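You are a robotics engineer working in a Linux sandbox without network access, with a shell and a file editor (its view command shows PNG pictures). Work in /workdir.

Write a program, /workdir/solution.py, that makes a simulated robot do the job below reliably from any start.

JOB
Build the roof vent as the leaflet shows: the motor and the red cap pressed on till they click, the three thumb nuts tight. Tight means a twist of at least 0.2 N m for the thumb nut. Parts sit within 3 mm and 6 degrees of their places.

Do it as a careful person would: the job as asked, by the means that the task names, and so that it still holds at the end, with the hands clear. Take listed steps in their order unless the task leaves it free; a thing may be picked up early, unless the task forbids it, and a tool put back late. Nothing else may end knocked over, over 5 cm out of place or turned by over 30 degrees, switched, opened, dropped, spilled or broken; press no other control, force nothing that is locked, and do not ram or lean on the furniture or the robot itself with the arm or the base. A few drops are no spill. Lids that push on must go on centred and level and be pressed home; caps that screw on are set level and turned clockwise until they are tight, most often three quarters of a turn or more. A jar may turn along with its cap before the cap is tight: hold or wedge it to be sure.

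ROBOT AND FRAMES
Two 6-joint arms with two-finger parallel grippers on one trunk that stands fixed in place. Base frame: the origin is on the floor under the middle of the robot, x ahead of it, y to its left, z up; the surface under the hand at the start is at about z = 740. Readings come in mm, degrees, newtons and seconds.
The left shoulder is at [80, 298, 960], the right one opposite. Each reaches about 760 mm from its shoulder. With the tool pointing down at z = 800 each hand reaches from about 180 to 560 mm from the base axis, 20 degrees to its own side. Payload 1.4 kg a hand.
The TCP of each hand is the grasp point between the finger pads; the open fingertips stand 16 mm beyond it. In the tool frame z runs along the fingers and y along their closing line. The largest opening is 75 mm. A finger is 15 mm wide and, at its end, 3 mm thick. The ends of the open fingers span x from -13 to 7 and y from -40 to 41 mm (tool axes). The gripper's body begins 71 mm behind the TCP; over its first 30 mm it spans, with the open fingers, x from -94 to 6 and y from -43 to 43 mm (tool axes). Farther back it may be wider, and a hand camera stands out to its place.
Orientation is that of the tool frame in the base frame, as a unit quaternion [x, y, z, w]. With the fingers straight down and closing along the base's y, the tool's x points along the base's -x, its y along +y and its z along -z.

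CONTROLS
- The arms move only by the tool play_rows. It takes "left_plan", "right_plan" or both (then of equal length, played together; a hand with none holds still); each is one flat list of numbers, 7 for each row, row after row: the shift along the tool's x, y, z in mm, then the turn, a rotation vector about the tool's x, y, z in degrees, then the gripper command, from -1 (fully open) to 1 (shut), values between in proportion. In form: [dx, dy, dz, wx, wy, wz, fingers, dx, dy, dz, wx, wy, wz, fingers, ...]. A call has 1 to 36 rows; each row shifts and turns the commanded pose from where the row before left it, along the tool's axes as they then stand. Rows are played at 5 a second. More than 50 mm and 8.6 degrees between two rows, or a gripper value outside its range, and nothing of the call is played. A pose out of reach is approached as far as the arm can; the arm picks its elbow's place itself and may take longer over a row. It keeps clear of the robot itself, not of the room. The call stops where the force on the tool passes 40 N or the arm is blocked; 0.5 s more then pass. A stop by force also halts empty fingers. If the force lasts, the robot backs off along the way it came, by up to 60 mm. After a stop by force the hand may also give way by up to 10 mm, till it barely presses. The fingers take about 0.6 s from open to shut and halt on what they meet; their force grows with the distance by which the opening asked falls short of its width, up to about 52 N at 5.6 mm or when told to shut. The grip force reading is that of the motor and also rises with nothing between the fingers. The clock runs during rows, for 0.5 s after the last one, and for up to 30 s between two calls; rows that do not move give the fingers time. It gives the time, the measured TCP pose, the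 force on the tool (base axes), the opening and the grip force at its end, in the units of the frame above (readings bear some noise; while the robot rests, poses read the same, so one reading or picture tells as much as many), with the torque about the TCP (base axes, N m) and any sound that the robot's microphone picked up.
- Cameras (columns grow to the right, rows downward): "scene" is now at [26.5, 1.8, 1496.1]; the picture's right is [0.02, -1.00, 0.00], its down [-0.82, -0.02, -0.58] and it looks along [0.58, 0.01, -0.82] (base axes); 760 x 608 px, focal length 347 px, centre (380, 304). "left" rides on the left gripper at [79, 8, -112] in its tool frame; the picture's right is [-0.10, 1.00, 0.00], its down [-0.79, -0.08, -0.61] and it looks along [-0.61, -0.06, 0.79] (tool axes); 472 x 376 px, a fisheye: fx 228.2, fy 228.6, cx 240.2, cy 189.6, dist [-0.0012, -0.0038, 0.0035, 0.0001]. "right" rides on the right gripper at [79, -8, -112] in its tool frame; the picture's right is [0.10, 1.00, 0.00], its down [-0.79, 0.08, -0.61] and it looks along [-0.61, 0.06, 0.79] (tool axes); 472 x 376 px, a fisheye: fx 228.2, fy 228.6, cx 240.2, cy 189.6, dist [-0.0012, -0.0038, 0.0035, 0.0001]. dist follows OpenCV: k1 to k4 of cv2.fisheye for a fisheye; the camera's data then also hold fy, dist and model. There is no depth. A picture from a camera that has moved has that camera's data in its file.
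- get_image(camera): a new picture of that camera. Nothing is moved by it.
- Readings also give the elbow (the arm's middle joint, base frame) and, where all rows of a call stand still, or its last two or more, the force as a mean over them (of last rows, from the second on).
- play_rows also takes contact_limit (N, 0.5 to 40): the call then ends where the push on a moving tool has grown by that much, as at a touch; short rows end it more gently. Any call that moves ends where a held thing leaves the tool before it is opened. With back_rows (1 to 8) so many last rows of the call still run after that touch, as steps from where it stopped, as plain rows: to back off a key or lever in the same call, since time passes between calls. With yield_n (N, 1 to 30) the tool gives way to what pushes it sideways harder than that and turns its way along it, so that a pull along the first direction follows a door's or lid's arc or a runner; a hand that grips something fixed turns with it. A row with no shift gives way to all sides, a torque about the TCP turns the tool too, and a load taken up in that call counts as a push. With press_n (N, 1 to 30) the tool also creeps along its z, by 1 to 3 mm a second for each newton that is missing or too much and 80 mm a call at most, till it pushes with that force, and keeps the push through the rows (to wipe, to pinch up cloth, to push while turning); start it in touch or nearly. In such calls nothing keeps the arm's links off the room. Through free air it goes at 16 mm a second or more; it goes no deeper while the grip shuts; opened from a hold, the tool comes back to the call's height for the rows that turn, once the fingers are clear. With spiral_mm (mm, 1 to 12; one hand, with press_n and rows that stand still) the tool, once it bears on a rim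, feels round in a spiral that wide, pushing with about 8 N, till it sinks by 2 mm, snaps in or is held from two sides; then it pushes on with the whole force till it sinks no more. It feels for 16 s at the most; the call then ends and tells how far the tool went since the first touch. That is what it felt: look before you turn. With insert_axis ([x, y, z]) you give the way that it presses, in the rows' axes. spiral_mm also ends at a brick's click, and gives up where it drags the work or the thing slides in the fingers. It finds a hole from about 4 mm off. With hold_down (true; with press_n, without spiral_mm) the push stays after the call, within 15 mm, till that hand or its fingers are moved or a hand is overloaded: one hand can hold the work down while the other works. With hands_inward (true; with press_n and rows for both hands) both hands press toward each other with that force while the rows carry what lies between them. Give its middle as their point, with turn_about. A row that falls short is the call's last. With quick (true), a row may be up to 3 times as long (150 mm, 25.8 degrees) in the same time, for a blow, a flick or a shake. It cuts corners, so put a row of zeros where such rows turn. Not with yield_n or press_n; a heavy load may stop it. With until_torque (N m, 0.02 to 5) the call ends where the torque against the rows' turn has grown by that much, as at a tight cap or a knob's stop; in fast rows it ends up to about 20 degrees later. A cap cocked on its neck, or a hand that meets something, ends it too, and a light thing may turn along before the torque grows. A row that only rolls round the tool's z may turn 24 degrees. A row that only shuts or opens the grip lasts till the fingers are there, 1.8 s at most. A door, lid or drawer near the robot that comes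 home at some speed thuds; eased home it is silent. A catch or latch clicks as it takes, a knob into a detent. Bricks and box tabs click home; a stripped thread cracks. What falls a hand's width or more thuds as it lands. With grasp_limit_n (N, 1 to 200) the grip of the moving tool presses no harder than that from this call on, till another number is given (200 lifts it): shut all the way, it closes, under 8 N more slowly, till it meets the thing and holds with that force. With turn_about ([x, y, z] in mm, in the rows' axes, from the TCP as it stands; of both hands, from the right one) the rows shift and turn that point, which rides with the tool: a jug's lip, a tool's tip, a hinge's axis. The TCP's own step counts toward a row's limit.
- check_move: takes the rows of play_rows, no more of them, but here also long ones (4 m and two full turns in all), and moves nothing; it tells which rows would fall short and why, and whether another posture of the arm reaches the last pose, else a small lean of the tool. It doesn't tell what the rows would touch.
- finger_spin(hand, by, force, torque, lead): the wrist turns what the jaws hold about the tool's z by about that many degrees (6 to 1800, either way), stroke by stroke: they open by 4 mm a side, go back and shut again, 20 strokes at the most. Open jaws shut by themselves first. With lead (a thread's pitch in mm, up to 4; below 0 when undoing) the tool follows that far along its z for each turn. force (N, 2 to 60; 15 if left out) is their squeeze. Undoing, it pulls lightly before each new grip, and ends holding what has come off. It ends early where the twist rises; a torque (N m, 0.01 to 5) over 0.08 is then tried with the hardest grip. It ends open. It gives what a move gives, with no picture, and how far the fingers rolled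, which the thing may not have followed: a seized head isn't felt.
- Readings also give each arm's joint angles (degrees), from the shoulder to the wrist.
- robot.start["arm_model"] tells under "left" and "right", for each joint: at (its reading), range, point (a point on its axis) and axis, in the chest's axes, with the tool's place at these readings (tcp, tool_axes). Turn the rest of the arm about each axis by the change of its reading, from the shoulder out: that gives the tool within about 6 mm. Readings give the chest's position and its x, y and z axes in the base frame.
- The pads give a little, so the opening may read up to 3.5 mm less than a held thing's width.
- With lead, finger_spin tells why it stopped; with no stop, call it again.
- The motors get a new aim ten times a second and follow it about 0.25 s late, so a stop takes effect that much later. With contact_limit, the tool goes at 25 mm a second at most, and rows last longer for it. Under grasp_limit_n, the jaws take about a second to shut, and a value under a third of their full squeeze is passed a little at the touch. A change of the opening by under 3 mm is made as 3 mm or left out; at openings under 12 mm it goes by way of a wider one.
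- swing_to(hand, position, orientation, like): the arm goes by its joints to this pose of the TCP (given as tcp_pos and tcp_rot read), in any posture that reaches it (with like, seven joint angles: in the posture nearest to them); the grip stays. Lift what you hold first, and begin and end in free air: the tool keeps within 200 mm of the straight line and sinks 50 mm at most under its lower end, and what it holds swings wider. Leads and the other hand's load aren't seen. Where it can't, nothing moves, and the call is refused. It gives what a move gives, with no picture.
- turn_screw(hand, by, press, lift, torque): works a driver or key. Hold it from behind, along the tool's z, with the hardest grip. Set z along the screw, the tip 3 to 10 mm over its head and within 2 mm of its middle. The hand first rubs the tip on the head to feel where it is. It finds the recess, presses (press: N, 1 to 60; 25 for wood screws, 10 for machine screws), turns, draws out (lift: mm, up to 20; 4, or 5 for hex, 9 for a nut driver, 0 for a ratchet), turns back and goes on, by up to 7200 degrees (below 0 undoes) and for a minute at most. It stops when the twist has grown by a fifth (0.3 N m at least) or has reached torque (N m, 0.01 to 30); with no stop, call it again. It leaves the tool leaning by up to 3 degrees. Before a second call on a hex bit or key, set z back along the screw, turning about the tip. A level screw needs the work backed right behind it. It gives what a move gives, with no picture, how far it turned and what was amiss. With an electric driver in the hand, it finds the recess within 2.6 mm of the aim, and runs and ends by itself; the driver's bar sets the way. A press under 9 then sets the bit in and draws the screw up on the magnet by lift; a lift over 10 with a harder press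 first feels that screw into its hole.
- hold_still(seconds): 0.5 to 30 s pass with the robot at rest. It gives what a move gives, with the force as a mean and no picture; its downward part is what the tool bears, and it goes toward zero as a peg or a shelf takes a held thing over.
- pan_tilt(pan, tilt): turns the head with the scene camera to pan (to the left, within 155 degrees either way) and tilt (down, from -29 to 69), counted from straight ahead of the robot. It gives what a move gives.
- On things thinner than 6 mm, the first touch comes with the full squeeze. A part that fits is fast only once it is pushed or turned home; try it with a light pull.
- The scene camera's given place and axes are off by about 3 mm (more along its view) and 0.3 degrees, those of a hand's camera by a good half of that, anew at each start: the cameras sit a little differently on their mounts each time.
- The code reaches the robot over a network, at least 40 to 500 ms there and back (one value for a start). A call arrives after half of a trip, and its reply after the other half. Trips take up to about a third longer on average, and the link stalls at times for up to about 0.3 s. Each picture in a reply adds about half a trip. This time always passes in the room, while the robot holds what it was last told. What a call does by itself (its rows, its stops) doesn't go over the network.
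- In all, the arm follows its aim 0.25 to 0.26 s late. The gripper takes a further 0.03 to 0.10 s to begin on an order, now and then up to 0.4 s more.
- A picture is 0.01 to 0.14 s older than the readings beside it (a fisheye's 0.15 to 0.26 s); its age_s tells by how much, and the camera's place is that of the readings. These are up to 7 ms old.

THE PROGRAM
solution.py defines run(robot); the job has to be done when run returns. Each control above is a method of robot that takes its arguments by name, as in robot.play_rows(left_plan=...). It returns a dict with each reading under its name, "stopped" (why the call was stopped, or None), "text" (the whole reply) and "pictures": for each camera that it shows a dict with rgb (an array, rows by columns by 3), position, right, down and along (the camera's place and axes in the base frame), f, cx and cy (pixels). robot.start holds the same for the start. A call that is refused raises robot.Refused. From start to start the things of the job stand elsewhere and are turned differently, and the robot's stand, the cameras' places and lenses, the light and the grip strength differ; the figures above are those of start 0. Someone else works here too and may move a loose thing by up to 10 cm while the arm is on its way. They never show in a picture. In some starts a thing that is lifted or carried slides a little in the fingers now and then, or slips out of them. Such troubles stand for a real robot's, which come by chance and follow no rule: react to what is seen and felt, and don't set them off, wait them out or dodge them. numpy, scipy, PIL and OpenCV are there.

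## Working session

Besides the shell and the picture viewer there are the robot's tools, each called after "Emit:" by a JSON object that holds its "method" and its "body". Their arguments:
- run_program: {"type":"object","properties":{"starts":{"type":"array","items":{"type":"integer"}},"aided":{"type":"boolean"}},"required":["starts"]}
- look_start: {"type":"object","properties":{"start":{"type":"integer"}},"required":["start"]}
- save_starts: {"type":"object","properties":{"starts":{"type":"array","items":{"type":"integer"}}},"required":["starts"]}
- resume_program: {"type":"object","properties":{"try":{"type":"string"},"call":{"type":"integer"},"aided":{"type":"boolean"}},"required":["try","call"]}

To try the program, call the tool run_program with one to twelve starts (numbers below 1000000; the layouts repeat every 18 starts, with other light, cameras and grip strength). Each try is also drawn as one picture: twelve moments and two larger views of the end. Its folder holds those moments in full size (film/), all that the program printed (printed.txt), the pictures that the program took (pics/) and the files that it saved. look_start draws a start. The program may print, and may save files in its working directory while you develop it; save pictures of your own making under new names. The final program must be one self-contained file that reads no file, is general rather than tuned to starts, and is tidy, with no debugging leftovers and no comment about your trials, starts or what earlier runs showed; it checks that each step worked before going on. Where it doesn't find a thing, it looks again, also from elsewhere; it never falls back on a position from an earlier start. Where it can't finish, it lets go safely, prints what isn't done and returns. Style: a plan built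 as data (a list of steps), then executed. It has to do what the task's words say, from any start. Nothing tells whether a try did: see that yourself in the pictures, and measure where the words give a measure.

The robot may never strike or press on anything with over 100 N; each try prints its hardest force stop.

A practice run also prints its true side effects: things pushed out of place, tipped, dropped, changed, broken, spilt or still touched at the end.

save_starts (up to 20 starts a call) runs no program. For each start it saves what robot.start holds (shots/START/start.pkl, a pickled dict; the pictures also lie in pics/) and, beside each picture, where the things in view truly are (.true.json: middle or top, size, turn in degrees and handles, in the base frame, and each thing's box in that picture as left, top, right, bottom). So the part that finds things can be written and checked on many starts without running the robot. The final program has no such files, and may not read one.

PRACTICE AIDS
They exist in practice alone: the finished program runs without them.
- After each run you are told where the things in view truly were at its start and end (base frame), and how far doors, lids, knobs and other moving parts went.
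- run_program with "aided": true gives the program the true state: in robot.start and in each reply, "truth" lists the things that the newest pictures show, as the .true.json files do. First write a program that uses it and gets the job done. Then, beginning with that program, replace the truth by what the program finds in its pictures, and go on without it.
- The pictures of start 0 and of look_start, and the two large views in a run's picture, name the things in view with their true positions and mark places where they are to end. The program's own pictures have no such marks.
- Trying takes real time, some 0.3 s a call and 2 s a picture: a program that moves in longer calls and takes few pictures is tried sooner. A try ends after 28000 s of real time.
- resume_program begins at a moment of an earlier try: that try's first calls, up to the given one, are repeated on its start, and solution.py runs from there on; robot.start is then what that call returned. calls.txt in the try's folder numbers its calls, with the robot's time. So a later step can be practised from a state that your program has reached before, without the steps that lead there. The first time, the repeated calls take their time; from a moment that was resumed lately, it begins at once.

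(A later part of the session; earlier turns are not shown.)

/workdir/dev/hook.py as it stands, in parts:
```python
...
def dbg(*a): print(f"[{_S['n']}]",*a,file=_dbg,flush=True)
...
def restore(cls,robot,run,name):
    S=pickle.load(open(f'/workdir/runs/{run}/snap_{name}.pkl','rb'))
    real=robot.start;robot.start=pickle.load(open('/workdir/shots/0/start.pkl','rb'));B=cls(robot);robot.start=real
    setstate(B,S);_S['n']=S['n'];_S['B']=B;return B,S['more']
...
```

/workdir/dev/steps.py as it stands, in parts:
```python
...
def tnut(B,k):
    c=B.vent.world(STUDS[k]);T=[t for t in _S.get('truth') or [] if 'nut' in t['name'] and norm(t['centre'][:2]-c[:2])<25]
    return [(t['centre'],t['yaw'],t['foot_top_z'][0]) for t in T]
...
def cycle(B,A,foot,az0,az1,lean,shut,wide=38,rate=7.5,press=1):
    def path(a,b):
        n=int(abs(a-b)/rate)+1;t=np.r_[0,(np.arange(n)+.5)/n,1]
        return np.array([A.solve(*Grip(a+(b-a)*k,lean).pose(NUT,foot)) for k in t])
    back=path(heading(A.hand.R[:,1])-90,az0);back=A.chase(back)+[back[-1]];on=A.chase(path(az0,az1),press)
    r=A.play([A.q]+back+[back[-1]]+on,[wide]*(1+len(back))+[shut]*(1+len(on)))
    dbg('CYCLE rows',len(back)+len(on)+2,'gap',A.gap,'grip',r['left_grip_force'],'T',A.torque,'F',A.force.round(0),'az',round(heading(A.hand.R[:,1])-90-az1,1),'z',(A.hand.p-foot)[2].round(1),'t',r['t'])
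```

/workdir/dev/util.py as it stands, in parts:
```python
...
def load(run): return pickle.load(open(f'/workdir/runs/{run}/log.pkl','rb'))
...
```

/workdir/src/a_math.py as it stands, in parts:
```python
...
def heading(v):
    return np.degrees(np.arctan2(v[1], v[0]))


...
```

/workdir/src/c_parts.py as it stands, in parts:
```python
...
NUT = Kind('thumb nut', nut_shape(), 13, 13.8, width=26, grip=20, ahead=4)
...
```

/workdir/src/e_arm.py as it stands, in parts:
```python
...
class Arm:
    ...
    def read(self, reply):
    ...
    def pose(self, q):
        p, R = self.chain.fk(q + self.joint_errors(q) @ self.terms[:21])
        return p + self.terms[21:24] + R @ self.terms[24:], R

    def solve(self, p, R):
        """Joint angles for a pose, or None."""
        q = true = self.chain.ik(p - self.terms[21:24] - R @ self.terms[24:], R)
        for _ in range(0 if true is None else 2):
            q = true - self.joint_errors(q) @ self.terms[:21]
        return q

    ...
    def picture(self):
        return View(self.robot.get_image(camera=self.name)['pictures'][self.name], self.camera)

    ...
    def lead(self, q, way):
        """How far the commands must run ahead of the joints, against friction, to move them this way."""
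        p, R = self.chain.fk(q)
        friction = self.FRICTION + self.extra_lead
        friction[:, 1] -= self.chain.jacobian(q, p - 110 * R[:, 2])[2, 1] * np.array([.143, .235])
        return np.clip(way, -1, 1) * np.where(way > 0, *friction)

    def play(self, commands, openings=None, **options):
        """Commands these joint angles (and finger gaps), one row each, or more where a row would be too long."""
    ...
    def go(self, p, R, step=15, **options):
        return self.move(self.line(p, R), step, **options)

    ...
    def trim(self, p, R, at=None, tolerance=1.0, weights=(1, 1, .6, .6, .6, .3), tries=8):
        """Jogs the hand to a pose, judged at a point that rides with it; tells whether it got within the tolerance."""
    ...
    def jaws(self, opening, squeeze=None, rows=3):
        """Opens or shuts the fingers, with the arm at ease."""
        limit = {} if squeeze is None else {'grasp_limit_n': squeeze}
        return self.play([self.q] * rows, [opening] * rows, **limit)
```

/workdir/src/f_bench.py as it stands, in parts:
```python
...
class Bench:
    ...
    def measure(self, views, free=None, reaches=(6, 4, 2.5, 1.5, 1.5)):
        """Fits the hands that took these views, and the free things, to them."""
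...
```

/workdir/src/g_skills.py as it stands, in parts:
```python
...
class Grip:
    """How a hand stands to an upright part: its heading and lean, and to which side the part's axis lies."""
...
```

```bash
cd /workdir && cat dev/steps.py dev/hook.py dev/mk.sh dev/x5.py dev/lg.sh
```

```text
MOUTH={'motor':((0,0),32,14,22),'wheel':((0,0),97.5,60.4,4),'cap':((0,0),97.5,85,22),'screen':((0,0),65.2,54.6,4),'dome':((0,0),STUD_TOP-22,83,4),**{f'sleeve {k}':(STUDS[k][:2],STUD_TOP,54.6,4) for k in range(3)},**{f'nut {k}':(STUDS[k][:2],STUD_TOP,107,4) for k in range(3)}}
def begin(robot):
    B=Fitter(robot);L,R=B.arms
    for a in B.arms: B.park(a)
    B.survey()
    B.calibrate(R);B.park(R);B.calibrate(L);snap(B,'cal');return B
def over(B,A,name,g=None):
    m=B.parts[name];xy,zm,zs,f=MOUTH[name];seat,mouth=B.vent.world([*xy,zs]),B.vent.world([*xy,zm])
    g0,g1=g or B.choose_grips(A,m,seat,zm-zs+15)
    B.pick(A,m,g0)
    B.watch(A,mouth+10*UP,g1.pose(m.kind,(mouth+seat)/2)) if not g else None
    B.travel(A,*B.bringing(A,mouth+(38 if name=='motor' else 14)*UP,g1.az-g0.az))
    B.sight(A);show(B,A,'first');truth(B,name.split()[0]);snap(B,name.replace(' ','')+'_over')
def enter(B,A,name,off=(0,0,0)):
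    m=B.parts[name];xy,zm,zs,f=MOUTH[name];mouth=B.vent.world([*xy,zm]);H=lambda:B.vent.local(m.pose()[0])[2]
    for attempt in range(4):
        B.align(A,mouth+2.5*UP-2.5*A.drift()+off,heading(B.vent.R[:,0]) if name=='dome' else None);show(B,A,'aligned');truth(B,name.split()[0])
        A.dip(H()-zm+3);show(B,A,'dipped')
        if H()>zm-3.5: wiggle(A,3,1.5,3.5);show(B,A,'wiggled')
        if H()<zm-3.5: return
        B.sight(A);show(B,A,'stuck');truth(B,name.split()[0])
        A.go(A.hand.p+(zm+5-H())*UP,A.hand.R,8);show(B,A,'lifted')
    raise Trouble('no entry')
def seat(B,A,name):
    m=B.parts[name];xy,zm,zs,f=MOUTH[name];H=lambda:B.vent.local(m.pose()[0])[2]
    A.go(A.hand.p-(H()-zs+2)*UP,A.hand.R,8);show(B,A,'lowered')
    for force in ((4,) if f<10 else (12,17,22)):
        r=A.push(force);show(B,A,f'pushed {force}')
        if 'heard' in r['text']: dbg({k:v for k,v in r.items() if 'hear' in k or 'sound' in k});break
    B.release(A,B.vent)
    m.p,m.R=np.array([*xy,m.p[2]]),upright(m.R[:,2])@m.R
    B.measure([A.picture(),B.other(A).picture()],{m:(1,1,5,2,2,3)});dbg('placed',name,m.p,m.R[:2,2]);truth(B,name.split()[0]);snap(B,name.replace(' ',''))
def fit(B,A,name): over(B,A,name);enter(B,A,name);snap(B,name.replace(' ','')+'_in');seat(B,A,name)
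def wiggle(A,force,a0,a1,n=18):
    q=A.q;lead=A.lead(q,np.eye(6)[1]);cm=[q+lead]
    for k in range(n):
        cm.append(q+lead+A.strain(q,-force*min(1,(k+1)/4)*UP+(a0+(a1-a0)*k/(n-1))*flat(60*k)))
    return A.play(cm+[q+lead+A.strain(q,-force*UP)]*2)
def probe(B,A,name,offs,how):
    m=B.parts[name];xy,zm,zs,f=MOUTH[name];mouth=B.vent.world([*xy,zm]);H=lambda:B.vent.local(m.pose()[0])[2]
    for off in offs:
        B.align(A,mouth+2.5*UP-2.5*A.drift()+[*off,0]);
        A.dip(H()-zm+3);a=B.vent.local(m.pose()[0])-[*xy,zm]
        how();A.play([A.q]*2);dbg('PROBE',off,'touch',a.round(1),'then',(B.vent.local(m.pose()[0])-[*xy,zm]).round(1),m.pose()[1][:2,2])
        A.go(A.hand.p+(zm+5-H())*UP,A.hand.R,8);B.sight(A)
def tnut(B,k):
    c=B.vent.world(STUDS[k]);T=[t for t in _S.get('truth') or [] if 'nut' in t['name'] and norm(t['centre'][:2]-c[:2])<25]
    return [(t['centre'],t['yaw'],t['foot_top_z'][0]) for t in T]
def wrench(A,way):
    lag=A.chain.ik(*A.aim)-A.q-A.lead(A.q,way)
    J=A.chain.jacobian(A.q);J[:3]*=57.3
    return np.linalg.solve(J.T,lag*A.STIFFNESS)*[1,1,1,1e-3,1e-3,1e-3]
def stroke(B,A,m,k,az0,az1,lean,squeeze,look=True):
    A.jaws(38,200);c=B.vent.world(STUDS[k]);z=m.pose()[0][2]
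    foot=np.r_[c[:2],z];n=int(abs(az0-az1)/5)+1;now=heading(A.hand.R[:,1])-90
    A.move([A.solve(*Grip(a,lean).pose(NUT,foot+UP)) for a in np.linspace(now,az0,n)[1:]],40)
    if look:
        B.measure([A.picture()],{m:(.01,.01,.7,.01,.01,.01)});foot=m.pose()[0];dbg('NUT z',round(foot[2]-740,1),tnut(B,k))
    A.trim(*Grip(az0,lean).pose(NUT,foot),tolerance=1.8,weights=(.8,.8,1,.3,.3,.1))
    A.jaws(0,squeeze,6)
    qs=A.course(A.arc(foot,az1-az0),40);way=np.sign(np.diff(qs,axis=0))
    cm=[q+A.lead(q,w) for q,w in zip(qs[1:],way)]
    r=A.play(cm+cm[-1:]);dbg('STROKE gap',A.gap,'grip',r['left_grip_force'],'T',A.torque,'W',wrench(A,way[-1]),'eq',(qs[-1]-A.q).round(1),'z',B.vent.local(A.hand.p)[2].round(1),'t',r['t'])
def cycle(B,A,foot,az0,az1,lean,shut,wide=38,rate=7.5,press=1):
    def path(a,b):
        n=int(abs(a-b)/rate)+1;t=np.r_[0,(np.arange(n)+.5)/n,1]
        return np.array([A.solve(*Grip(a+(b-a)*k,lean).pose(NUT,foot)) for k in t])
    back=path(heading(A.hand.R[:,1])-90,az0);back=A.chase(back)+[back[-1]];on=A.chase(path(az0,az1),press)
    r=A.play([A.q]+back+[back[-1]]+on,[wide]*(1+len(back))+[shut]*(1+len(on)))
    dbg('CYCLE rows',len(back)+len(on)+2,'gap',A.gap,'grip',r['left_grip_force'],'T',A.torque,'F',A.force.round(0),'az',round(heading(A.hand.R[:,1])-90-az1,1),'z',(A.hand.p-foot)[2].round(1),'t',r['t'])
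import pickle,time,os,traceback
np.set_printoptions(precision=2,suppress=True,linewidth=170)
_dbg=open('debug.txt','w');_S={'n':0,'m':0,'t':0,'B':None}
def dbg(*a): print(f"[{_S['n']}]",*a,file=_dbg,flush=True)
class Spy:
    def __init__(s,r): s.r=r;s.start=r.start;s.Refused=r.Refused;s.log=[]
    def __getattr__(s,name):
        def f(**k):
            try: r=getattr(s.r,name)(**k)
            except s.Refused as e: dbg('REFUSED',name,e);raise
            _S['n']+=1;_S['truth']=r.get('truth') or _S.get('truth');_S['t']=r.get('t',_S['t']);s.last=r
            s.log.append((_S['n'],name,k,{a:b for a,b in r.items() if a not in('pictures','text')}))
            ex=[l for l in r['text'].split('\n') if 'reach' in l or not l.startswith(('t:','left','right','chest','head','stops so'))] if name!='get_image' else []
            if r['stopped'] or ex: dbg('!!',r['stopped'],ex)
            return r
        return f
def nodes_of(B): return B.scene()+[a.camera for a in B.arms]+[B.head,B.head_error]
def state(B):
    N=nodes_of(B);ix=lambda n:None if n is None else N.index(n)
    return dict(n=_S['n'],nodes=[(n.p,n.R,ix(n.parent)) for n in N],arms=[{k:(ix(v) if k=='held' else v) for k,v in a.__dict__.items() if k not in('robot','pair','chain','hand','fingers','camera')} for a in B.arms],
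      extra={k:v for k,v in B.__dict__.items() if isinstance(v,(int,float,str,np.ndarray,set))})
def setstate(B,S):
    N=nodes_of(B)
    for n,(p,R,k) in zip(N,S['nodes']): n.p,n.R,n.parent=p,R,None if k is None else N[k]
    for a,d in zip(B.arms,S['arms']):
        a.__dict__.update(d);a.held=None if d['held'] is None else N[d['held']]
    B.__dict__.update(S['extra'])
def snap(B,name,**more):
    pickle.dump({**state(B),'more':more},open(f'snap_{name}.pkl','wb'));dbg('SNAP',name,'t',_S['t'])
def restore(cls,robot,run,name):
    S=pickle.load(open(f'/workdir/runs/{run}/snap_{name}.pkl','rb'))
    real=robot.start;robot.start=pickle.load(open('/workdir/shots/0/start.pkl','rb'));B=cls(robot);robot.start=real
    setstate(B,S);_S['n']=S['n'];_S['B']=B;return B,S['more']
def nm(B,n): return next((k for k,v in B.parts.items() if v is n),n.kind.name if n.kind else '?')
def wrap_(cls,name):
    def d(f):
        o=getattr(cls,name);setattr(cls,name,lambda s,*a,**k:f(o,s,*a,**k))
    return d
@wrap_(Bench,'measure')
def _(o,B,views,free=None,*a,**k):
    b4=[(x.hand.p.copy(),x.hand.R) for x in B.arms];f4={n:(n.p.copy(),n.R) for n in (free or {})};st=state(B)
    f=o(B,views,free,*a,**k);_S['m']+=1
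    dbg(f"M{_S['m']}",*[f"{x.name[0]}{(x.hand.p-p).round(1)}{rotvec(x.hand.R@R.T).round(1)}" for x,(p,R) in zip(B.arms,b4) if any(v.node is x.camera for v in views)],
        *[f"{nm(B,n)}{(n.p-p).round(1)}{rotvec(n.R@R.T).round(1)} {f.share.get(n,0):.2f}/{f.count.get(n,0)}" for n,(p,R) in f4.items()],f'vent {f.share[B.vent]:.2f}/{f.count[B.vent]}')
    cv2.imwrite(f"m{_S['m']:03d}.jpg",np.hstack([overlay(v,B.things(),B.scene())[200:,110:830] for v in views])[...,::-1],[1,88])
    N=nodes_of(B);pickle.dump(dict(before=st,after=state(B),views=[(N.index(v.node),v.image.clip(0,255).astype(np.uint8),v.f,v.centre,v.dist) for v in views],free={N.index(n):s for n,s in (free or {}).items()}),open(f"m{_S['m']:03d}.pkl",'wb'))
    return f
@wrap_(Arm,'move')
def _(o,A,w,*a,**k):
    q0=A.q;r=o(A,w,*a,**k);dbg('move',A.name[0],'to',A.pose(w[-1])[0].round(0),'err',(A.hand.p-A.pose(w[-1])[0]).round(1),'dq',(w[-1]-q0).round(0),'eq',(A.q-w[-1]).round(1),'F',A.force.round(0),'gap',A.gap);return r
@wrap_(Arm,'pulse')
def _(o,A,c,*a,**k):
    q0=A.q;r=o(A,c,*a,**k);dbg('  pulse',c.round(2),(A.q-q0).round(2));return r
@wrap_(Arm,'trim')
def _(o,A,p,R,at=None,*a,**k):
    l=A.hand.local(A.hand.p if at is None else at);n=_S['n'];r=o(A,p,R,at,*a,**k);dbg('trim',r,_S['n']-n,(A.hand.world(l)-p-R@l).round(1),rotvec(A.hand.R@R.T).round(1));return r
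@wrap_(Arm,'jaws')
def _(o,A,*a,**k):
    r=o(A,*a,**k);dbg('jaws',a,'gap',A.gap,'grip',r[A.name+'_grip_force'],'F',A.force.round(0));return r
@wrap_(Fitter,'choose_grips')
def _(o,B,*a,**k):
    r=o(B,*a,**k);dbg('grips',[(round(g.az),g.lean,g.side) for g in r]);return r
def guarded(f):
    def run(robot):
        R=Spy(robot);t=time.time()
        try: f(R)
        except Exception: dbg(traceback.format_exc());print(traceback.format_exc()[-400:])
        dbg('END robot t',_S['t'],'real',round(time.time()-t),'cpu',round(time.process_time()));pickle.dump(R.log,open('calls.pkl','wb'))
    return run
def JT(A,at=None):
    J=A.chain.jacobian(A.q,None if at is None else A.chain.fk(A.q)[0]+at-A.hand.p);return np.vstack([J[:3]*(57.3/1000),J[3:]]).T
def show(B,A,t,m=None):
    m=m or A.held
    dbg(t,*(('foot',B.vent.local(m.pose()[0]).round(1),'ax',m.pose()[1][:2,2]) if m else ('tcp',B.vent.local(A.hand.p).round(1))),'F',A.force.round(0),'gap',A.gap)

def truth(B,*names):
    for t in _S.get('truth') or []:
        if any(n in t['name'] for n in names) and abs(np.array(t['centre'][:2])-B.vent.p[:2]).max()<130: dbg('   TRUTH',t['name'],B.vent.local(np.array(t['centre'],float)).round(1),{k:v for k,v in t.items() if k in('yaw','tilt','foot_top_z')})
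#!/bin/bash
cd /workdir; cat src/*.py dev/draw.py dev/hook.py dev/steps.py $1 > solution.py; python -c "exec(open('/workdir/solution.py').read())" && rm -f debug.txt
@guarded
def run(robot):
    B,_=restore(Fitter,robot,'021_start0','s10');L,R=B.arms
    m=B.parts['nut 0'];L.jaws(38,200)
    def look(): B.measure([L.picture()],{m:(.01,.01,.7,.01,.01,.01)});dbg('NUT z',m.p[2].round(1),tnut(B,1))
    for i in range(10):
        cycle(B,L,m.pose()[0],25,-70,45,23);look()
    for shut in (22,20,0):
        cycle(B,L,m.pose()[0],-10,-40,45,shut,rate=4);look()
#!/bin/bash
# lg.sh [run] : the log without pulses
r=${1:-$(ls /workdir/runs | tail -1)}; grep -v '  pulse' /workdir/runs/$r/debug.txt | sed -E "s/; the commanded pose is now the measured one//g; s/, 'stopped in row[^]]*//; s/ +/ /g; s/\[ /[/g; s/ \]/]/g; s/\. / /g; s/\.\]/]/g"
```

```bash
cd /workdir && cat dev/draw.py dev/lib.py dev/rf.py dev/sh.py dev/cr.py dev/util.py; ls runs/022_start0 | head -50; dev/lg.sh 022_start0 | cut -c1-220 | tail -50
```

```text
def overlay(view,bodies,scene,k=2):
    im=cv2.resize(np.clip(view.image,0,255).astype(np.uint8),None,fx=k,fy=k,interpolation=cv2.INTER_CUBIC)
    for b in bodies:
        sm=view.samples(b,scene,4)
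        for u in view.pixels(b.world(b.shape.points(sm)[0])): cv2.circle(im,tuple(np.round(((u+.5)*k-.5)*16).astype(int)),12,(0,255,0),-1,cv2.LINE_AA,4)
    return np.ascontiguousarray(im[::-1,::-1]) if view.dist is not None else im
import sys,glob,time;sys.path.insert(0,'/workdir/dev')
from util import *
for f in sorted(glob.glob('/workdir/src/*.py')): exec(compile(open(f).read(),f,'exec'))
np.set_printoptions(precision=2,suppress=True,linewidth=170)
exec(open('/workdir/dev/draw.py').read())
exec(open('/workdir/dev/lib.py').read())
h=open('/workdir/dev/hook.py').read();exec(h[h.index('def nodes_of'):h.index('def snap')]);_S={'n':0}
class Stub:
    start=pickle.load(open('/workdir/shots/0/start.pkl','rb'))
def reload(run,i,which='before'):
    D=pickle.load(open(f'/workdir/runs/{run}/m{i:03d}.pkl','rb'));B=Fitter(Stub);setstate(B,D[which]);N=nodes_of(B);V=[]
    for k,im,f,c,d in D['views']:
        v=View(dict(rgb=im,f=1,cx=0,cy=0),N[k]);v.f,v.centre,v.dist=f,c,d;V.append(v)
    return B,V,{N[k]:s for k,s in D['free'].items()}
def crop(v,B,X,w=50,k=6,bodies=None):
    im=overlay(v,bodies or B.things(),B.scene(),k);u=(np.array(v.image.shape[1::-1])-1-v.pixels(X)) if v.dist is not None else v.pixels(X);u=(u*k).astype(int);W=w*k
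    return np.pad(im,((W,W),(W,W),(0,0)))[u[1]:u[1]+2*W,u[0]:u[0]+2*W]
import sys,cv2,numpy as np
sys.path.insert(0,'/workdir/dev');from util import *
run=sys.argv[1];k=float(sys.argv[2]);ims=[]
for i in sys.argv[3:]:
    im=cv2.imread(f'/workdir/runs/{run}/m{int(i):03d}.jpg')[...,::-1]
    for j in range(0,im.shape[1],720): ims.append(cv2.putText(up(im[:,j:j+720],k),i,(5,25),0,.8,(255,255,0),2))
save('a',tile(ims,int(1950//(720*k))))
exec(open('/workdir/dev/rf.py').read())
run,name,w=sys.argv[1],sys.argv[2],int(sys.argv[3]);ims=[]
for i in sys.argv[4:]:
    B,V,F=reload(run,int(i),'after');m=B.parts[name]
    for v in V: ims.append(cv2.putText(np.ascontiguousarray(crop(v,B,m.world([0,0,m.kind.height/2]),w,190//w)),i,(5,25),0,.8,(255,255,0),2))
save('a',tile(ims,5))
import pickle,cv2,numpy as np,glob,sys
def load(run): return pickle.load(open(f'/workdir/runs/{run}/log.pkl','rb'))
def pics(log,cam=None):
    out=[];last=log[0][2]
    for n,k,r in log[1:]:
        if r is None: continue
        if 'left_tcp_pos' in r: last=r
        if n=='get_image' and (cam is None or k['camera']==cam):
            p=dict(r['pictures'][k['camera']]);p['cam']=k['camera'];p['read']=last;p['truth']=r.get('truth');out.append(p)
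    return out
def save(n,im): cv2.imwrite(f'/workdir/v/{n}.png',np.ascontiguousarray(im[...,::-1]))
def tile(ims,c):
    h=max(i.shape[0] for i in ims);w=max(i.shape[1] for i in ims)
    G=np.zeros((h*((len(ims)+c-1)//c),w*c,3),np.uint8)
    for i,m in enumerate(ims): G[i//c*h:i//c*h+m.shape[0],i%c*w:i%c*w+m.shape[1]]=m
    return G
def up(im,f): return cv2.resize(np.ascontiguousarray(im),None,fx=f,fy=f,interpolation=cv2.INTER_CUBIC)
def plot(series,title='',w=280,h=230,lines=False):
    im=np.full((h,w,3),255,np.uint8);cols=[(220,0,0),(0,0,220),(0,150,0),(230,140,0),(150,0,150),(0,150,150),(0,0,0)]
    S=[(np.asarray(x,float),np.asarray(y,float)) for x,y in series if len(x)]
    x0,x1=min(x.min() for x,y in S),max(x.max() for x,y in S)+1e-9;y0,y1=min(y.min() for x,y in S),max(y.max() for x,y in S)+1e-9
    f=lambda x,y:(int(8+(x-x0)/(x1-x0)*(w-16)),int(h-18-(y-y0)/(y1-y0)*(h-36)))
    cv2.line(im,f(x0,0),f(x1,0),(190,190,190));cv2.line(im,f(0,y0),f(0,y1),(190,190,190))
    for (x,y),c in zip(S,cols*3):
        P=[f(a,b) for a,b in zip(x,y)]
        for p in P: cv2.circle(im,p,2,c,-1)
        if lines: cv2.polylines(im,[np.array(P)],False,c)
    cv2.putText(im,f'{title} y[{y0:.2f},{y1:.2f}]',(4,12),0,.42,(0,0,0));cv2.putText(im,f'x[{x0:.2f},{x1:.2f}]',(4,h-4),0,.42,(0,0,0));cv2.rectangle(im,(0,0),(w-1,h-1),(0,0,0))
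    return im
calls.pkl
calls.txt
debug.txt
film
film.png
m001.jpg
m001.pkl
m002.jpg
m002.pkl
m003.jpg
m003.pkl
m004.jpg
m004.pkl
m005.jpg
m005.pkl
m006.jpg
m006.pkl
m007.jpg
m007.pkl
m008.jpg
m008.pkl
m009.jpg
m009.pkl
m010.jpg
m010.pkl
m011.jpg
m011.pkl
m012.jpg
m012.pkl
m013.jpg
m013.pkl
pics
printed.txt
solution.py
[363] jaws (38, 200) gap 37.8 grip 0.0 F [-0 -0 -0]
[365] CYCLE rows 38 gap 25.6 grip 24.6 T [-0.03 -0.15 0.06] F [-6 2 0] az 0.5 z 18.9 t 793.5
[366] M1 l[-0.4 -1 1.2][0 -0.1 -0.1] nut 0[-0 0 -0.2][-0 0 -0] 0.50/22 vent 0.93/167
[366] NUT z 112.2 [([541.0, 67.0, 859.0], -109.0, 852.0)]
[368] CYCLE rows 35 gap 25.4 grip 20.7 T [0.04 -0.1 0.09] F [-4 0 0] az -0.1 z 18.8 t 803.8
[369] M2 l[-0.1 -0.2 0.4][0 -0 -0] nut 0[0 0 -0.2][-0 0 0] 0.45/20 vent 0.94/168
[369] NUT z 112.0 [([541.0, 67.0, 859.0], 156.0, 852.0)]
[371] CYCLE rows 35 gap 25.4 grip 23.7 T [0.01 -0.22 0.09] F [-6 0 1] az -0.0 z 18.3 t 814.3
[372] M3 l[-0 -0.2 0.8][0 -0.1 -0.1] nut 0[0 0 -0.2][-0 0 -0] 0.57/25 vent 0.92/165
[372] NUT z 111.7 [([541.0, 67.0, 859.0], 62.0, 851.0)]
[374] CYCLE rows 35 gap 25.6 grip 23.6 T [0.02 -0.1 0.1] F [-5 1 -0] az 0.3 z 17.6 t 824.9
[375] M4 l[-0.2 -0.3 0.7][0 -0 -0.1] nut 0[0 0 -0.2][-0 0 -0] 0.53/23 vent 0.93/168
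[375] NUT z 111.5 [([541.0, 67.0, 859.0], -29.0, 851.0)]
[377] CYCLE rows 35 gap 25.8 grip 24.5 T [0.04 -0.16 0.02] F [-4 0 1] az -0.4 z 18.7 t 835.3
[378] M5 l[0 -0.1 0.3][0 -0 -0] nut 0[0 0 -0.3][-0 0 0] 0.61/27 vent 0.93/168
[378] NUT z 111.2 [([541.0, 67.0, 858.0], -124.0, 851.0)]
[380] CYCLE rows 35 gap 26.0 grip 28.9 T [0.01 -0.18 0.09] F [-5 1 -0] az -0.2 z 17.5 t 845.8
[381] M6 l[0 -0.4 0.8][-0 -0 -0] nut 0[0 0 -0.3][-0 0 0] 0.61/27 vent 0.92/165
[381] NUT z 110.9 [([541.0, 67.0, 858.0], 142.0, 851.0)]
[383] CYCLE rows 35 gap 26.0 grip 25.0 T [0.01 -0.17 0.07] F [-6 0 0] az -0.5 z 17.4 t 856.3
[384] M7 l[0 -0.3 0.9][0 -0.1 -0] nut 0[0 0 -0.3][-0 -0 -0] 0.55/24 vent 0.91/165
[384] NUT z 110.7 [([541.0, 67.0, 858.0], 45.0, 850.0)]
[386] CYCLE rows 35 gap 25.6 grip 24.6 T [-0.02 -0.18 0.09] F [-6 1 0] az -0.4 z 18.0 t 866.8
[387] M8 l[0 -0.4 0.7][-0 -0.1 -0.1] nut 0[0 0 -0][-0 0 -0] 0.48/21 vent 0.92/166
[387] NUT z 110.6 [([541.0, 67.0, 857.0], -52.0, 850.0)]
[389] CYCLE rows 35 gap 25.8 grip 25.6 T [0.05 -0.13 0.28] F [-5 0 -0] az 0.8 z 17.6 t 877.4
[390] M9 l[0.3 0.1 0.8][-0 -0 0] nut 0[0 0 0][-0 -0 -0] 0.56/24 vent 0.93/167
[390] NUT z 110.6 [([540.0, 67.0, 857.0], -105.0, 850.0)]
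[392] CYCLE rows 35 gap 25.8 grip 25.5 T [-0.02 -0.14 0.14] F [-6 1 0] az 0.2 z 18.0 t 887.5
[393] M10 l[0.1 0.1 0.3][0 0 0] nut 0[0 0 -0.1][-0 -0 -0] 0.60/26 vent 0.92/165
[393] NUT z 110.5 [([540.0, 67.0, 857.0], -106.0, 850.0)]
[394] CYCLE rows 32 gap 25.4 grip 29.4 T [0.03 -0.02 0.53] F [-5 0 1] az 1.7 z 17.6 t 895.8
[395] M11 l[-0.9 -1.1 0.9][0.1 0 -0.1] nut 0[-0 -0 -0][-0 -0 -0] 0.53/23 vent 0.94/171
[395] NUT z 110.5 [([540.0, 67.0, 857.0], -110.0, 850.0)]
[396] CYCLE rows 25 gap 25.2 grip 49.2 T [0.06 -0.05 0.31] F [-4 0 -1] az 1.2 z 18.4 t 903.4
[397] M12 l[-0.2 0.1 0.2][0.1 0 0] nut 0[-0 0 0.1][-0 -0 -0] 0.53/23 vent 0.94/171
[397] NUT z 110.6 [([540.0, 67.0, 857.0], -115.0, 850.0)]
[398] CYCLE rows 25 gap 25.4 grip 51.9 T [-0.13 -0.02 0.12] F [-4 1 -1] az 0.2 z 19.4 t 910.3
[399] M13 l[0.1 0.1 0.2][0.1 -0 0.1] nut 0[-0 0 0.2][-0 -0 0] 0.48/21 vent 0.94/171
[399] NUT z 110.8 [([540.0, 67.0, 857.0], -119.0, 850.0)]
[399] END robot t 910.3 real 303 cpu 7
```

View /workdir/start0/pics/000_scene.png

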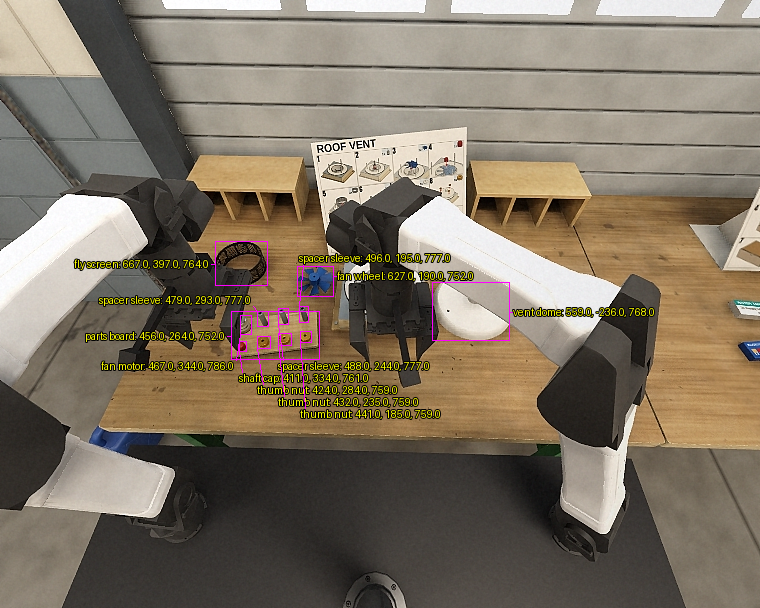

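```bash
cd /workdir && python - <<'E'
import pickle
for run in ('015_start0','016_start0'):
    for n,name,k,r in pickle.load(open(f'runs/{run}/calls.pkl','rb')):
        if r.get('heard'): print(run,n,name,repr(r['heard']),r['stopped'])
print(r.keys())
E
python - <<'E'
import re
s=open('/workdir/dev/steps.py').read()
s=s.replace("wide=38,rate=7.5,press=1):","wide=38,rate=7.5,press=1,**o):").replace("[shut]*(1+len(on)))\n","[shut]*(1+len(on)),**o)\n").replace("'t',r['t'])\n","'t',r['t']);return r\n")
open('/workdir/dev/steps.py','w').write(s)
E
cat > dev/x5.py <<'E'
@guarded
def run(robot):
    B,_=restore(Fitter,robot,'021_start0','s10');L,R=B.arms
    m=B.parts['nut 0'];L.jaws(38,200)
    def look(): B.measure([L.picture()],{m:(.01,.01,.7,.01,.01,.01)});dbg('NUT z',m.p[2].round(1),tnut(B,1))
    for i in range(9):
        r=cycle(B,L,m.pose()[0],25,-70,45,23,until_torque=.15);look()
    for sq in (30,30):
        L.jaws(38,200);foot=m.pose()[0]
        L.go(*Grip(-10,45).pose(NUT,foot));L.trim(*Grip(-10,45).pose(NUT,foot));L.jaws(0,sq,6)
        qs=[L.solve(*Grip(-10-3*k,45).pose(NUT,foot)) for k in range(8)]
        for a,b in zip(qs,qs[1:]):
            r=L.play([b+L.lead(b,np.sign(b-a))]*2);dbg('T',L.torque,'az',round(heading(L.hand.R[:,1])-90,1),'gap',L.gap,r['left_grip_force'])
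        look()
E
dev/mk.sh dev/x5.py
```

```text
015_start0 38 play_rows 'snap' None
016_start0 134 play_rows 'snap' None
dict_keys(['stopped', 'taken', 'truth'])
```

Emit:
{"method": "resume_program", "body": {"try": "021_start0", "call": 362, "aided": true}}

```text
start 0: the program ran to its end; ended at 938 s after 65 calls; force stops 0; side effects: vent nut2 is still touched; picture: runs/023_start0/film.png
truly, at the start (base frame, mm): fan wheel middle [627.0, 190.0, 752.0], turned -73.0 degrees; fly screen middle [667.0, 397.0, 764.0], turned -61.0 degrees; vent dome middle [559.0, -236.0, 768.0], turned -93.0 degrees; spacer sleeve middle [479.0, 293.0, 777.0], turned -80.0 degrees; spacer sleeve middle [488.0, 244.0, 777.0], turned -80.0 degrees; spacer sleeve middle [496.0, 195.0, 777.0], turned -80.0 degrees; fan motor middle [467.0, 344.0, 786.0], turned -80.0 degrees; shaft cap middle [411.0, 334.0, 761.0], turned -80.0 degrees; thumb nut middle [424.0, 284.0, 759.0], turned -80.0 degrees; thumb nut middle [432.0, 235.0, 759.0], turned -80.0 degrees; thumb nut middle [441.0, 185.0, 759.0], turned -80.0 degrees; parts board middle [456.0, 264.0, 752.0], turned -80.0 degrees
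truly, at the end (base frame, mm): fly screen middle [581.0, 0.0, 820.0], turned -115.0 degrees; vent dome middle [579.0, 1.0, 854.0], turned -90.0 degrees; spacer sleeve middle [540.0, -67.0, 821.0], turned -116.0 degrees; spacer sleeve middle [541.0, 67.0, 821.0], turned -127.0 degrees; thumb nut middle [425.0, 284.0, 759.0], turned -81.0 degrees; thumb nut middle [433.0, 234.0, 759.0], turned -80.0 degrees; thumb nut middle [540.0, 67.0, 857.0], turned -108.0 degrees; parts board middle [456.0, 264.0, 752.0], turned -81.0 degrees; leaflet middle [864.0, -22.0, 873.0], turned -77.0 degrees
```

```bash
cd /workdir && dev/lg.sh 023_start0 | grep -v ' M[0-9]' | cut -c1-260
```

```text
[363] jaws (38, 200) gap 37.8 grip 0.0 F [-1 -0 -1]
[365] CYCLE rows 38 gap 25.6 grip 24.7 T [0.03 -0.11 0.06] F [-6 1 0] az 0.5 z 19.3 t 794.8
[366] NUT z 112.2 [([541.0, 67.0, 859.0], -110.0, 852.0)]
[368] CYCLE rows 35 gap 25.4 grip 20.7 T [0.06 -0.06 0.09] F [-4 -0 0] az -0.5 z 18.6 t 806.0
[369] NUT z 112.0 [([541.0, 67.0, 859.0], 155.0, 852.0)]
[371] CYCLE rows 35 gap 25.4 grip 23.5 T [0.03 -0.1 0.09] F [-4 -0 0] az 0.1 z 18.3 t 816.8
[372] NUT z 111.7 [([541.0, 67.0, 859.0], 63.0, 851.0)]
[374] CYCLE rows 35 gap 25.6 grip 22.6 T [0.01 -0.11 0.05] F [-6 1 0] az -0.0 z 17.7 t 827.5
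[375] NUT z 111.5 [([541.0, 67.0, 859.0], -28.0, 851.0)]
[377] CYCLE rows 35 gap 25.6 grip 24.7 T [0 -0.07 0.05] F [-5 1 1] az -0.1 z 17.7 t 838.5
[378] NUT z 111.3 [([541.0, 67.0, 858.0], -120.0, 851.0)]
[380] CYCLE rows 35 gap 25.8 grip 25.2 T [0.01 -0.08 0.07] F [-6 1 0] az 0.1 z 17.5 t 849.1
[381] NUT z 111.1 [([541.0, 67.0, 858.0], 146.0, 851.0)]
[383] CYCLE rows 35 gap 26.0 grip 24.3 T [0.02 -0.14 0.07] F [-5 2 0] az -0.2 z 17.7 t 860.1
[384] NUT z 110.9 [([541.0, 67.0, 858.0], 52.0, 850.0)]
[386] CYCLE rows 35 gap 26.0 grip 25.0 T [0 -0.17 0.1] F [-5 1 -1] az -0.3 z 17.2 t 871.6
[387] NUT z 110.6 [([541.0, 67.0, 858.0], -44.0, 850.0)]
[388] !! stopped in row 36 (left hand): the torque grew by the amount asked ['stopped in row 36 (left hand): the torque grew by the amount asked']
[388] CYCLE rows 35 gap 25.6 grip 24.4 T [0.04 -0.15 -0.22] F [3 1 4] az 5.8 z 18.2 t 883.0
[389] NUT z 110.5 [([541.0, 67.0, 857.0], -106.0, 850.0)]
[390] jaws (38, 200) gap 37.6 grip 0.1 F [4 -0 2]
[391] move l to [542 75 870] err [-0.1 2.5 -0.7] dq [10 -5 9 -13 44 48] eq [0.3 0.2 -0.4 0.9 2 1.6] F [-1 0 -0] gap 37.6
[399] trim False 8 [1 2.3 0.1] [-0.2 -0.3 4.1]
[400] jaws (0, 30, 6) gap 25.6 grip 30.9 F [-1 0 0]
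[401] T [-0.01 0.06 0.36] az -9.7 gap 25.8 31.5
[402] T [0 0.03 0.34] az -12.6 gap 25.8 32.1
[403] T [-0.02 0.08 0.31] az -16.0 gap 26.0 32.8
[404] T [0.02 0.01 0.26] az -19.0 gap 25.8 32.7
[405] T [-0.03 0.06 0.19] az -22.3 gap 25.8 32.4
[406] T [-0.04 -0.03 0.1] az -25.9 gap 25.6 30.4
[407] T [-0.08 -0.05 0.14] az -28.6 gap 25.4 29.7
[408] NUT z 110.6 [([540.0, 67.0, 857.0], -107.0, 850.0)]
[409] jaws (38, 200) gap 38.4 grip 0.1 F [0 -0 0]
[410] move l to [543 76 870] err [0.1 2.6 -1.1] dq [4 1 -2 3 15 16] eq [0.3 0.1 0.1 0.1 2.1 1.6] F [-1 1 0] gap 38.4
[418] trim False 8 [1.6 2.1 -0.4] [0.1 -0.7 2.9]
[419] jaws (0, 30, 6) gap 25.6 grip 30.3 F [-1 0 -2]
[420] T [0.05 0.05 0.4] az -9.7 gap 25.6 31.0
[421] T [0.04 0.07 0.34] az -12.8 gap 25.8 31.6
[422] T [-0.01 0.06 0.32] az -15.9 gap 26.0 31.8
[423] T [0.01 0.07 0.28] az -19.0 gap 26.0 32.3
[424] T [-0.11 0.12 0.18] az -22.4 gap 25.8 31.6
[425] T [-0.11 -0.02 0.13] az -25.5 gap 25.6 31.1
[426] T [-0.13 -0.02 0.11] az -28.9 gap 25.4 30.1
[427] NUT z 110.6 [([540.0, 67.0, 857.0], -108.0, 850.0)]
[427] END robot t 937.5 real 306 cpu 7
```

```bash
cd /workdir && grep '!!' runs/023_start0/debug.txt; dev/lg.sh 019_start0 | cut -c1-200 | tail -42; echo ----; dev/lg.sh 020_start0 | cut -c1-200 | head -40; tail -22 runs/020_start0/solution.py
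```

```text
[388] !! stopped in row 36 (left hand): the torque grew by the amount asked; the commanded pose is now the measured one ['stopped in row 36 (left hand): the torque grew by the amount asked; the commanded pose is now the measured one']
[268] M2 l[-0.4 -0.2 -0.2][0.1 0 -0.2] nut 0[-0 0.1 -0][0.1 -0 -0] 0.53/31 vent 0.60/60
[269] trim True 1 [-0.5 -0 -0.9] [0.5 0.7 0.1]
[270] jaws (0, 40, 7) gap 25.8 grip 36.6 F [-0 0 0]
[271] move l to [442 194 795] err [0.4 -0.3 -1.9] dq [-0 -6 -1 6 -0 -0] eq [0 0.5 -0.3 0.1 -0 -0.1] F [1 -1 0] gap 25.8
[272] move l to [542 76 889] err [-2.8 1.1 -4.6] dq [11 11 -45 35 8 8] eq [-0 0.2 0.2 0.4 -0.2 -0] F [-0 -0 -1] gap 25.8
[274] M3 l[-0.4 0.3 0.2][0.2 0 0] r[-0.2 0.2 0.1][-0.1 -0 0] nut 0[0.9 -0.1 -1.5][0.1 -1.2 -0.1] 0.61/34 vent 0.94/313
[274] first foot [-43.3 69.1 127.1] ax [-0 -0] F [-0 -0 -1] gap 25.8
[274] TRUTH thumb nut [-46.4 60.2 133] {'yaw': -81.0, 'tilt': 1, 'foot_top_z': [865.0, 881.0]}
[274] SNAP nut0_over t 553.0
[277] trim True 3 [-0.7 -0.3 1.3] [0.1 -0.9 -0.5]
[279] M4 l[0.1 0.9 -0][0.1 0 0.1] r[-0 0 0.1][-0 0 -0] nut 0[0.4 -0.1 -0.6][0 -0.3 -0.1] 0.60/35 vent 0.95/317
[280] trim True 1 [-0.5 0.2 0.1] [-0.2 -1.1 0.2]
[282] M5 l[-0.1 -0.1 0.2][0 0 -0] r[0 -0 0.1][-0 0 -0] nut 0[0.3 0.1 -0.4][-0.2 -0.1 0.1] 0.65/37 vent 0.95/317
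[282] aligned foot [-39.2 66.9 119.7] ax [-0.02 0] F [-0 -0 -1] gap 25.8
[282] TRUTH thumb nut [-40.4 58.3 126] {'yaw': -81.0, 'tilt': 1, 'foot_top_z': [858.0, 873.0]}
[282] SNAP nut_al t 561.8
[283] dipped foot [-39.4 66.7 119.3] ax [-0.02 0] F [-1 2 1] gap 25.8
[284] wiggled foot [-39.7 66.9 118.1] ax [-0.02 0] F [-2 1 5] gap 25.8
[286] M6 l[0.7 -0.2 1.5][-0.1 -0.2 0] r[0.1 -0 0.1][-0 0 -0] nut 0[0.3 0 -0.5][-0 0.1 -0] 0.59/34 vent 0.94/312
[286] seen foot [-39.5 66.9 119.7] ax [-0.02 0] F [-2 1 5] gap 25.8
[286] TRUTH thumb nut [-40.4 57.3 126] {'yaw': -81.0, 'tilt': 1, 'foot_top_z': [858.0, 873.0]}
[286] SNAP nut_in t 571.0
[287] move l to [544 74 877] err [1.5 0.6 1.2] dq [-5 1 -2 3 -20 -22] eq [0 0.1 -0.5 0.3 0.4 0.1] F [1 -0 2] gap 25.8
[287] turned foot [-38.4 66.8 120.6] ax [-0.02 0.01] F [1 -0 2] gap 25.8
[287] [0.03 0.05 -0.01]
[289] M7 l[-1 -0.3 -0.7][0.2 0.1 -0] r[0.1 -0 0][-0 0 -0] nut 0[0.3 0.1 -0.4][0 0.3 -0.1] 0.64/36 vent 0.94/314
[289] seen foot [-39.7 66.9 119.9] ax [-0.01 0] F [1 -0 2] gap 25.8
[289] TRUTH thumb nut [-41.4 55.3 126] {'yaw': -106.0, 'tilt': 1, 'foot_top_z': [858.0, 873.0]}
[290] move l to [545 75 877] err [0.7 -0.1 -0.4] dq [-4 6 -12 16 -17 -25] eq [0.1 0.2 -0.3 0.2 0.4 0.3] F [0 -0 1] gap 25.8
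[290] turned foot [-38.4 66.8 119.1] ax [-0.01 0.01] F [0 -0 1] gap 25.8
[290] [0.04 0.02 0.02]
[292] M8 l[-0.2 -0.1 0.6][0.1 -0 -0] r[0.1 -0.1 0][-0 0 -0] nut 0[-0.3 0 0.4][0.1 0 -0.2] 0.55/36 vent 0.96/320
[292] seen foot [-38.4 66.3 119.7] ax [-0.01 0.01] F [0 -0 1] gap 25.8
[292] TRUTH thumb nut [-42.4 54.3 126] {'yaw': -130.0, 'tilt': 1, 'foot_top_z': [858.0, 873.0]}
[293] move l to [546 75 876] err [-0.4 -0.5 0.3] dq [-2 15 -29 33 -10 -31] eq [0.1 -0.3 0.6 -0.5 0.1 0.5] F [-4 0 -1] gap 25.8
[293] turned foot [-38.5 65.8 119.1] ax [-0 0.01] F [-4 0 -1] gap 25.8
[293] [-0.01 -0.04 -0.02]
[295] M9 l[0.8 -0.4 0.2][0.1 -0.1 0.1] r[0.1 -0.1 0][-0 0 -0] nut 0[-1.4 -0.1 2.7][-0.1 0.2 0.2] 0.62/43 vent 0.95/317
[295] seen foot [-38 62.6 118.3] ax [-0.01 0] F [-4 0 -1] gap 25.8
[295] TRUTH thumb nut [-43.4 53.3 126] {'yaw': -155.0, 'tilt': 1, 'foot_top_z': [858.0, 874.0]}
[295] SNAP nut_turned t 588.2
[295] END robot t 588.2 real 136 cpu 11
----
[285] trim True 3 [0.1 -0.4 -0.8] [0 -0.9 0]
[287] M1 l[-0.1 0.4 -0.1][0.1 0 0.1] r[0.1 0 0.1][-0 0 -0] nut 0[0 -0 -0][-0 -0 0] 0.54/30 vent 0.95/315
[287] seen foot [-38.2 66.5 119.4] ax [-0.02 -0] F [1 -0 0] gap 25.8
[287] TRUTH thumb nut [-43.4 58.3 126] {'yaw': -81.0, 'tilt': 1, 'foot_top_z': [858.0, 874.0]}
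[288] dipped foot [-38.9 67.1 116.2] ax [-0.01 -0] F [-2 1 2] gap 25.8
[289] wiggled foot [-39.4 67.6 114.6] ax [-0 -0.01] F [-2 1 7] gap 25.8
[291] M2 l[0.4 -0.7 1.7][-0.2 -0.2 -0] r[-0 -0 0.1][-0 0 -0] nut 0[-0 -0 -0][-0 -0 0] 0.55/31 vent 0.95/316
[291] seen foot [-39 66.8 116.4] ax [-0.01 -0] F [-2 1 7] gap 25.8
[291] TRUTH thumb nut [-44.4 59.3 123] {'yaw': -81.0, 'tilt': 0, 'foot_top_z': [856.0, 871.0]}
[291] SNAP nut_in t 575.8
[292] move l to [542 77 874] err [0.6 -0.7 1.3] dq [-5 1 -2 3 -20 -22] eq [0.1 0.1 -0.6 0.6 0.5 0.6] F [1 -0 2] gap 25.8
[292] turned foot [-38.6 65.7 117.2] ax [-0 0] F [1 -0 2] gap 25.8
[292] [-0.13 0.06 0.05]
[294] M3 l[-0.2 1.3 -0.7][0.3 0.1 0.2] r[0 -0.1 0][-0 0 -0] nut 0[-0 -0 0][-0 -0 0] 0.53/29 vent 0.95/313
[294] seen foot [-38.9 67 116.5] ax [-0 -0] F [1 -0 2] gap 25.8
[294] TRUTH thumb nut [-44.4 59.3 123] {'yaw': -106.0, 'tilt': 0, 'foot_top_z': [856.0, 871.0]}
[295] move l to [544 78 875] err [-0 -0.3 -0] dq [-4 6 -12 16 -17 -25] eq [0.1 0.1 -0.2 0.1 0.5 0.7] F [-2 0 -0] gap 25.8
[295] turned foot [-38.8 65.9 116] ax [0 -0] F [-2 0 -0] gap 25.8
[295] [0.04 0.08 0.03]
[297] M4 l[0.4 1.2 0.3][0.1 -0 0.2] r[0.1 -0.1 0][-0 0 -0] nut 0[0 -0 -0][-0 -0 0] 0.51/33 vent 0.95/312
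[297] seen foot [-38.3 67.2 116.2] ax [0 -0] F [-2 0 -0] gap 25.8
[297] TRUTH thumb nut [-44.4 59.3 123] {'yaw': -130.0, 'tilt': 0, 'foot_top_z': [856.0, 871.0]}
[298] move l to [546 79 874] err [-0.6 0.2 0.1] dq [-2 15 -29 32 -10 -31] eq [0.1 0.2 -0.5 0.5 0.5 0.8] F [2 0 2] gap 25.8
[298] turned foot [-39.1 66.8 115.8] ax [0.01 -0.01] F [2 0 2] gap 25.8
[298] [0.04 0.06 0.09]
[300] M5 l[0.8 0.2 0][0 -0.1 0.1] r[0 -0 0][-0 0 -0] nut 0[-0 -0 -0][-0 -0 0] 0.46/32 vent 0.96/321
[300] seen foot [-38.3 67 115.8] ax [0.01 -0.01] F [2 0 2] gap 25.8
[300] TRUTH thumb nut [-44.4 59.3 123] {'yaw': -155.0, 'tilt': 0, 'foot_top_z': [856.0, 871.0]}
[300] SNAP nut_turned t 593.6
[300] END robot t 593.6 real 75 cpu 7
        cm.append(q+lead+A.strain(q,-force*min(1,(k+1)/4)*UP+(a0+(a1-a0)*k/(n-1))*flat(60*k)))
    return A.play(cm+[q+lead+A.strain(q,-force*UP)]*2)
def probe(B,A,name,offs,how):
    m=B.parts[name];xy,zm,zs,f=MOUTH[name];mouth=B.vent.world([*xy,zm]);H=lambda:B.vent.local(m.pose()[0])[2]
    for off in offs:
        B.align(A,mouth+2.5*UP-2.5*A.drift()+[*off,0]);
        A.dip(H()-zm+3);a=B.vent.local(m.pose()[0])-[*xy,zm]
        how();A.play([A.q]*2);dbg('PROBE',off,'touch',a.round(1),'then',(B.vent.local(m.pose()[0])-[*xy,zm]).round(1),m.pose()[1][:2,2])
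        A.go(A.hand.p+(zm+5-H())*UP,A.hand.R,8);B.sight(A)
@guarded
def run(robot):
    B,_=restore(Fitter,robot,'019_start0','nut_al');L,R=B.arms
    name='nut 0';m=B.parts[name];mouth=B.vent.world(STUDS[1]+STUD_TOP*UP);MOUTH[name]=MOUTH['nut 1']
    m.put(m.pose()[0]+[3.4,-1.2,-1],m.pose()[1],L.hand);IN=(.01,)*6
    look=lambda:(B.measure([L.picture(),R.picture()],{m:IN}),show(B,L,'seen'),truth(B,'nut'))
    L.trim(*B.bringing(L,mouth+3.5*UP-2.5*L.drift()),m.pose()[0],.9,(1,1,.4,.6,.6,.2));look()
    L.dip(B.vent.local(m.pose()[0])[2]-STUD_TOP+3);show(B,L,'dipped')
    wiggle(L,3,1.5,3.5);show(B,L,'wiggled');look();snap(B,'nut_in')
    for i in range(3):
        L.move(L.arc(m.pose()[0],-25),15,press=3);show(B,L,'turned');dbg(L.torque)
        look()
    snap(B,'nut_turned')
```

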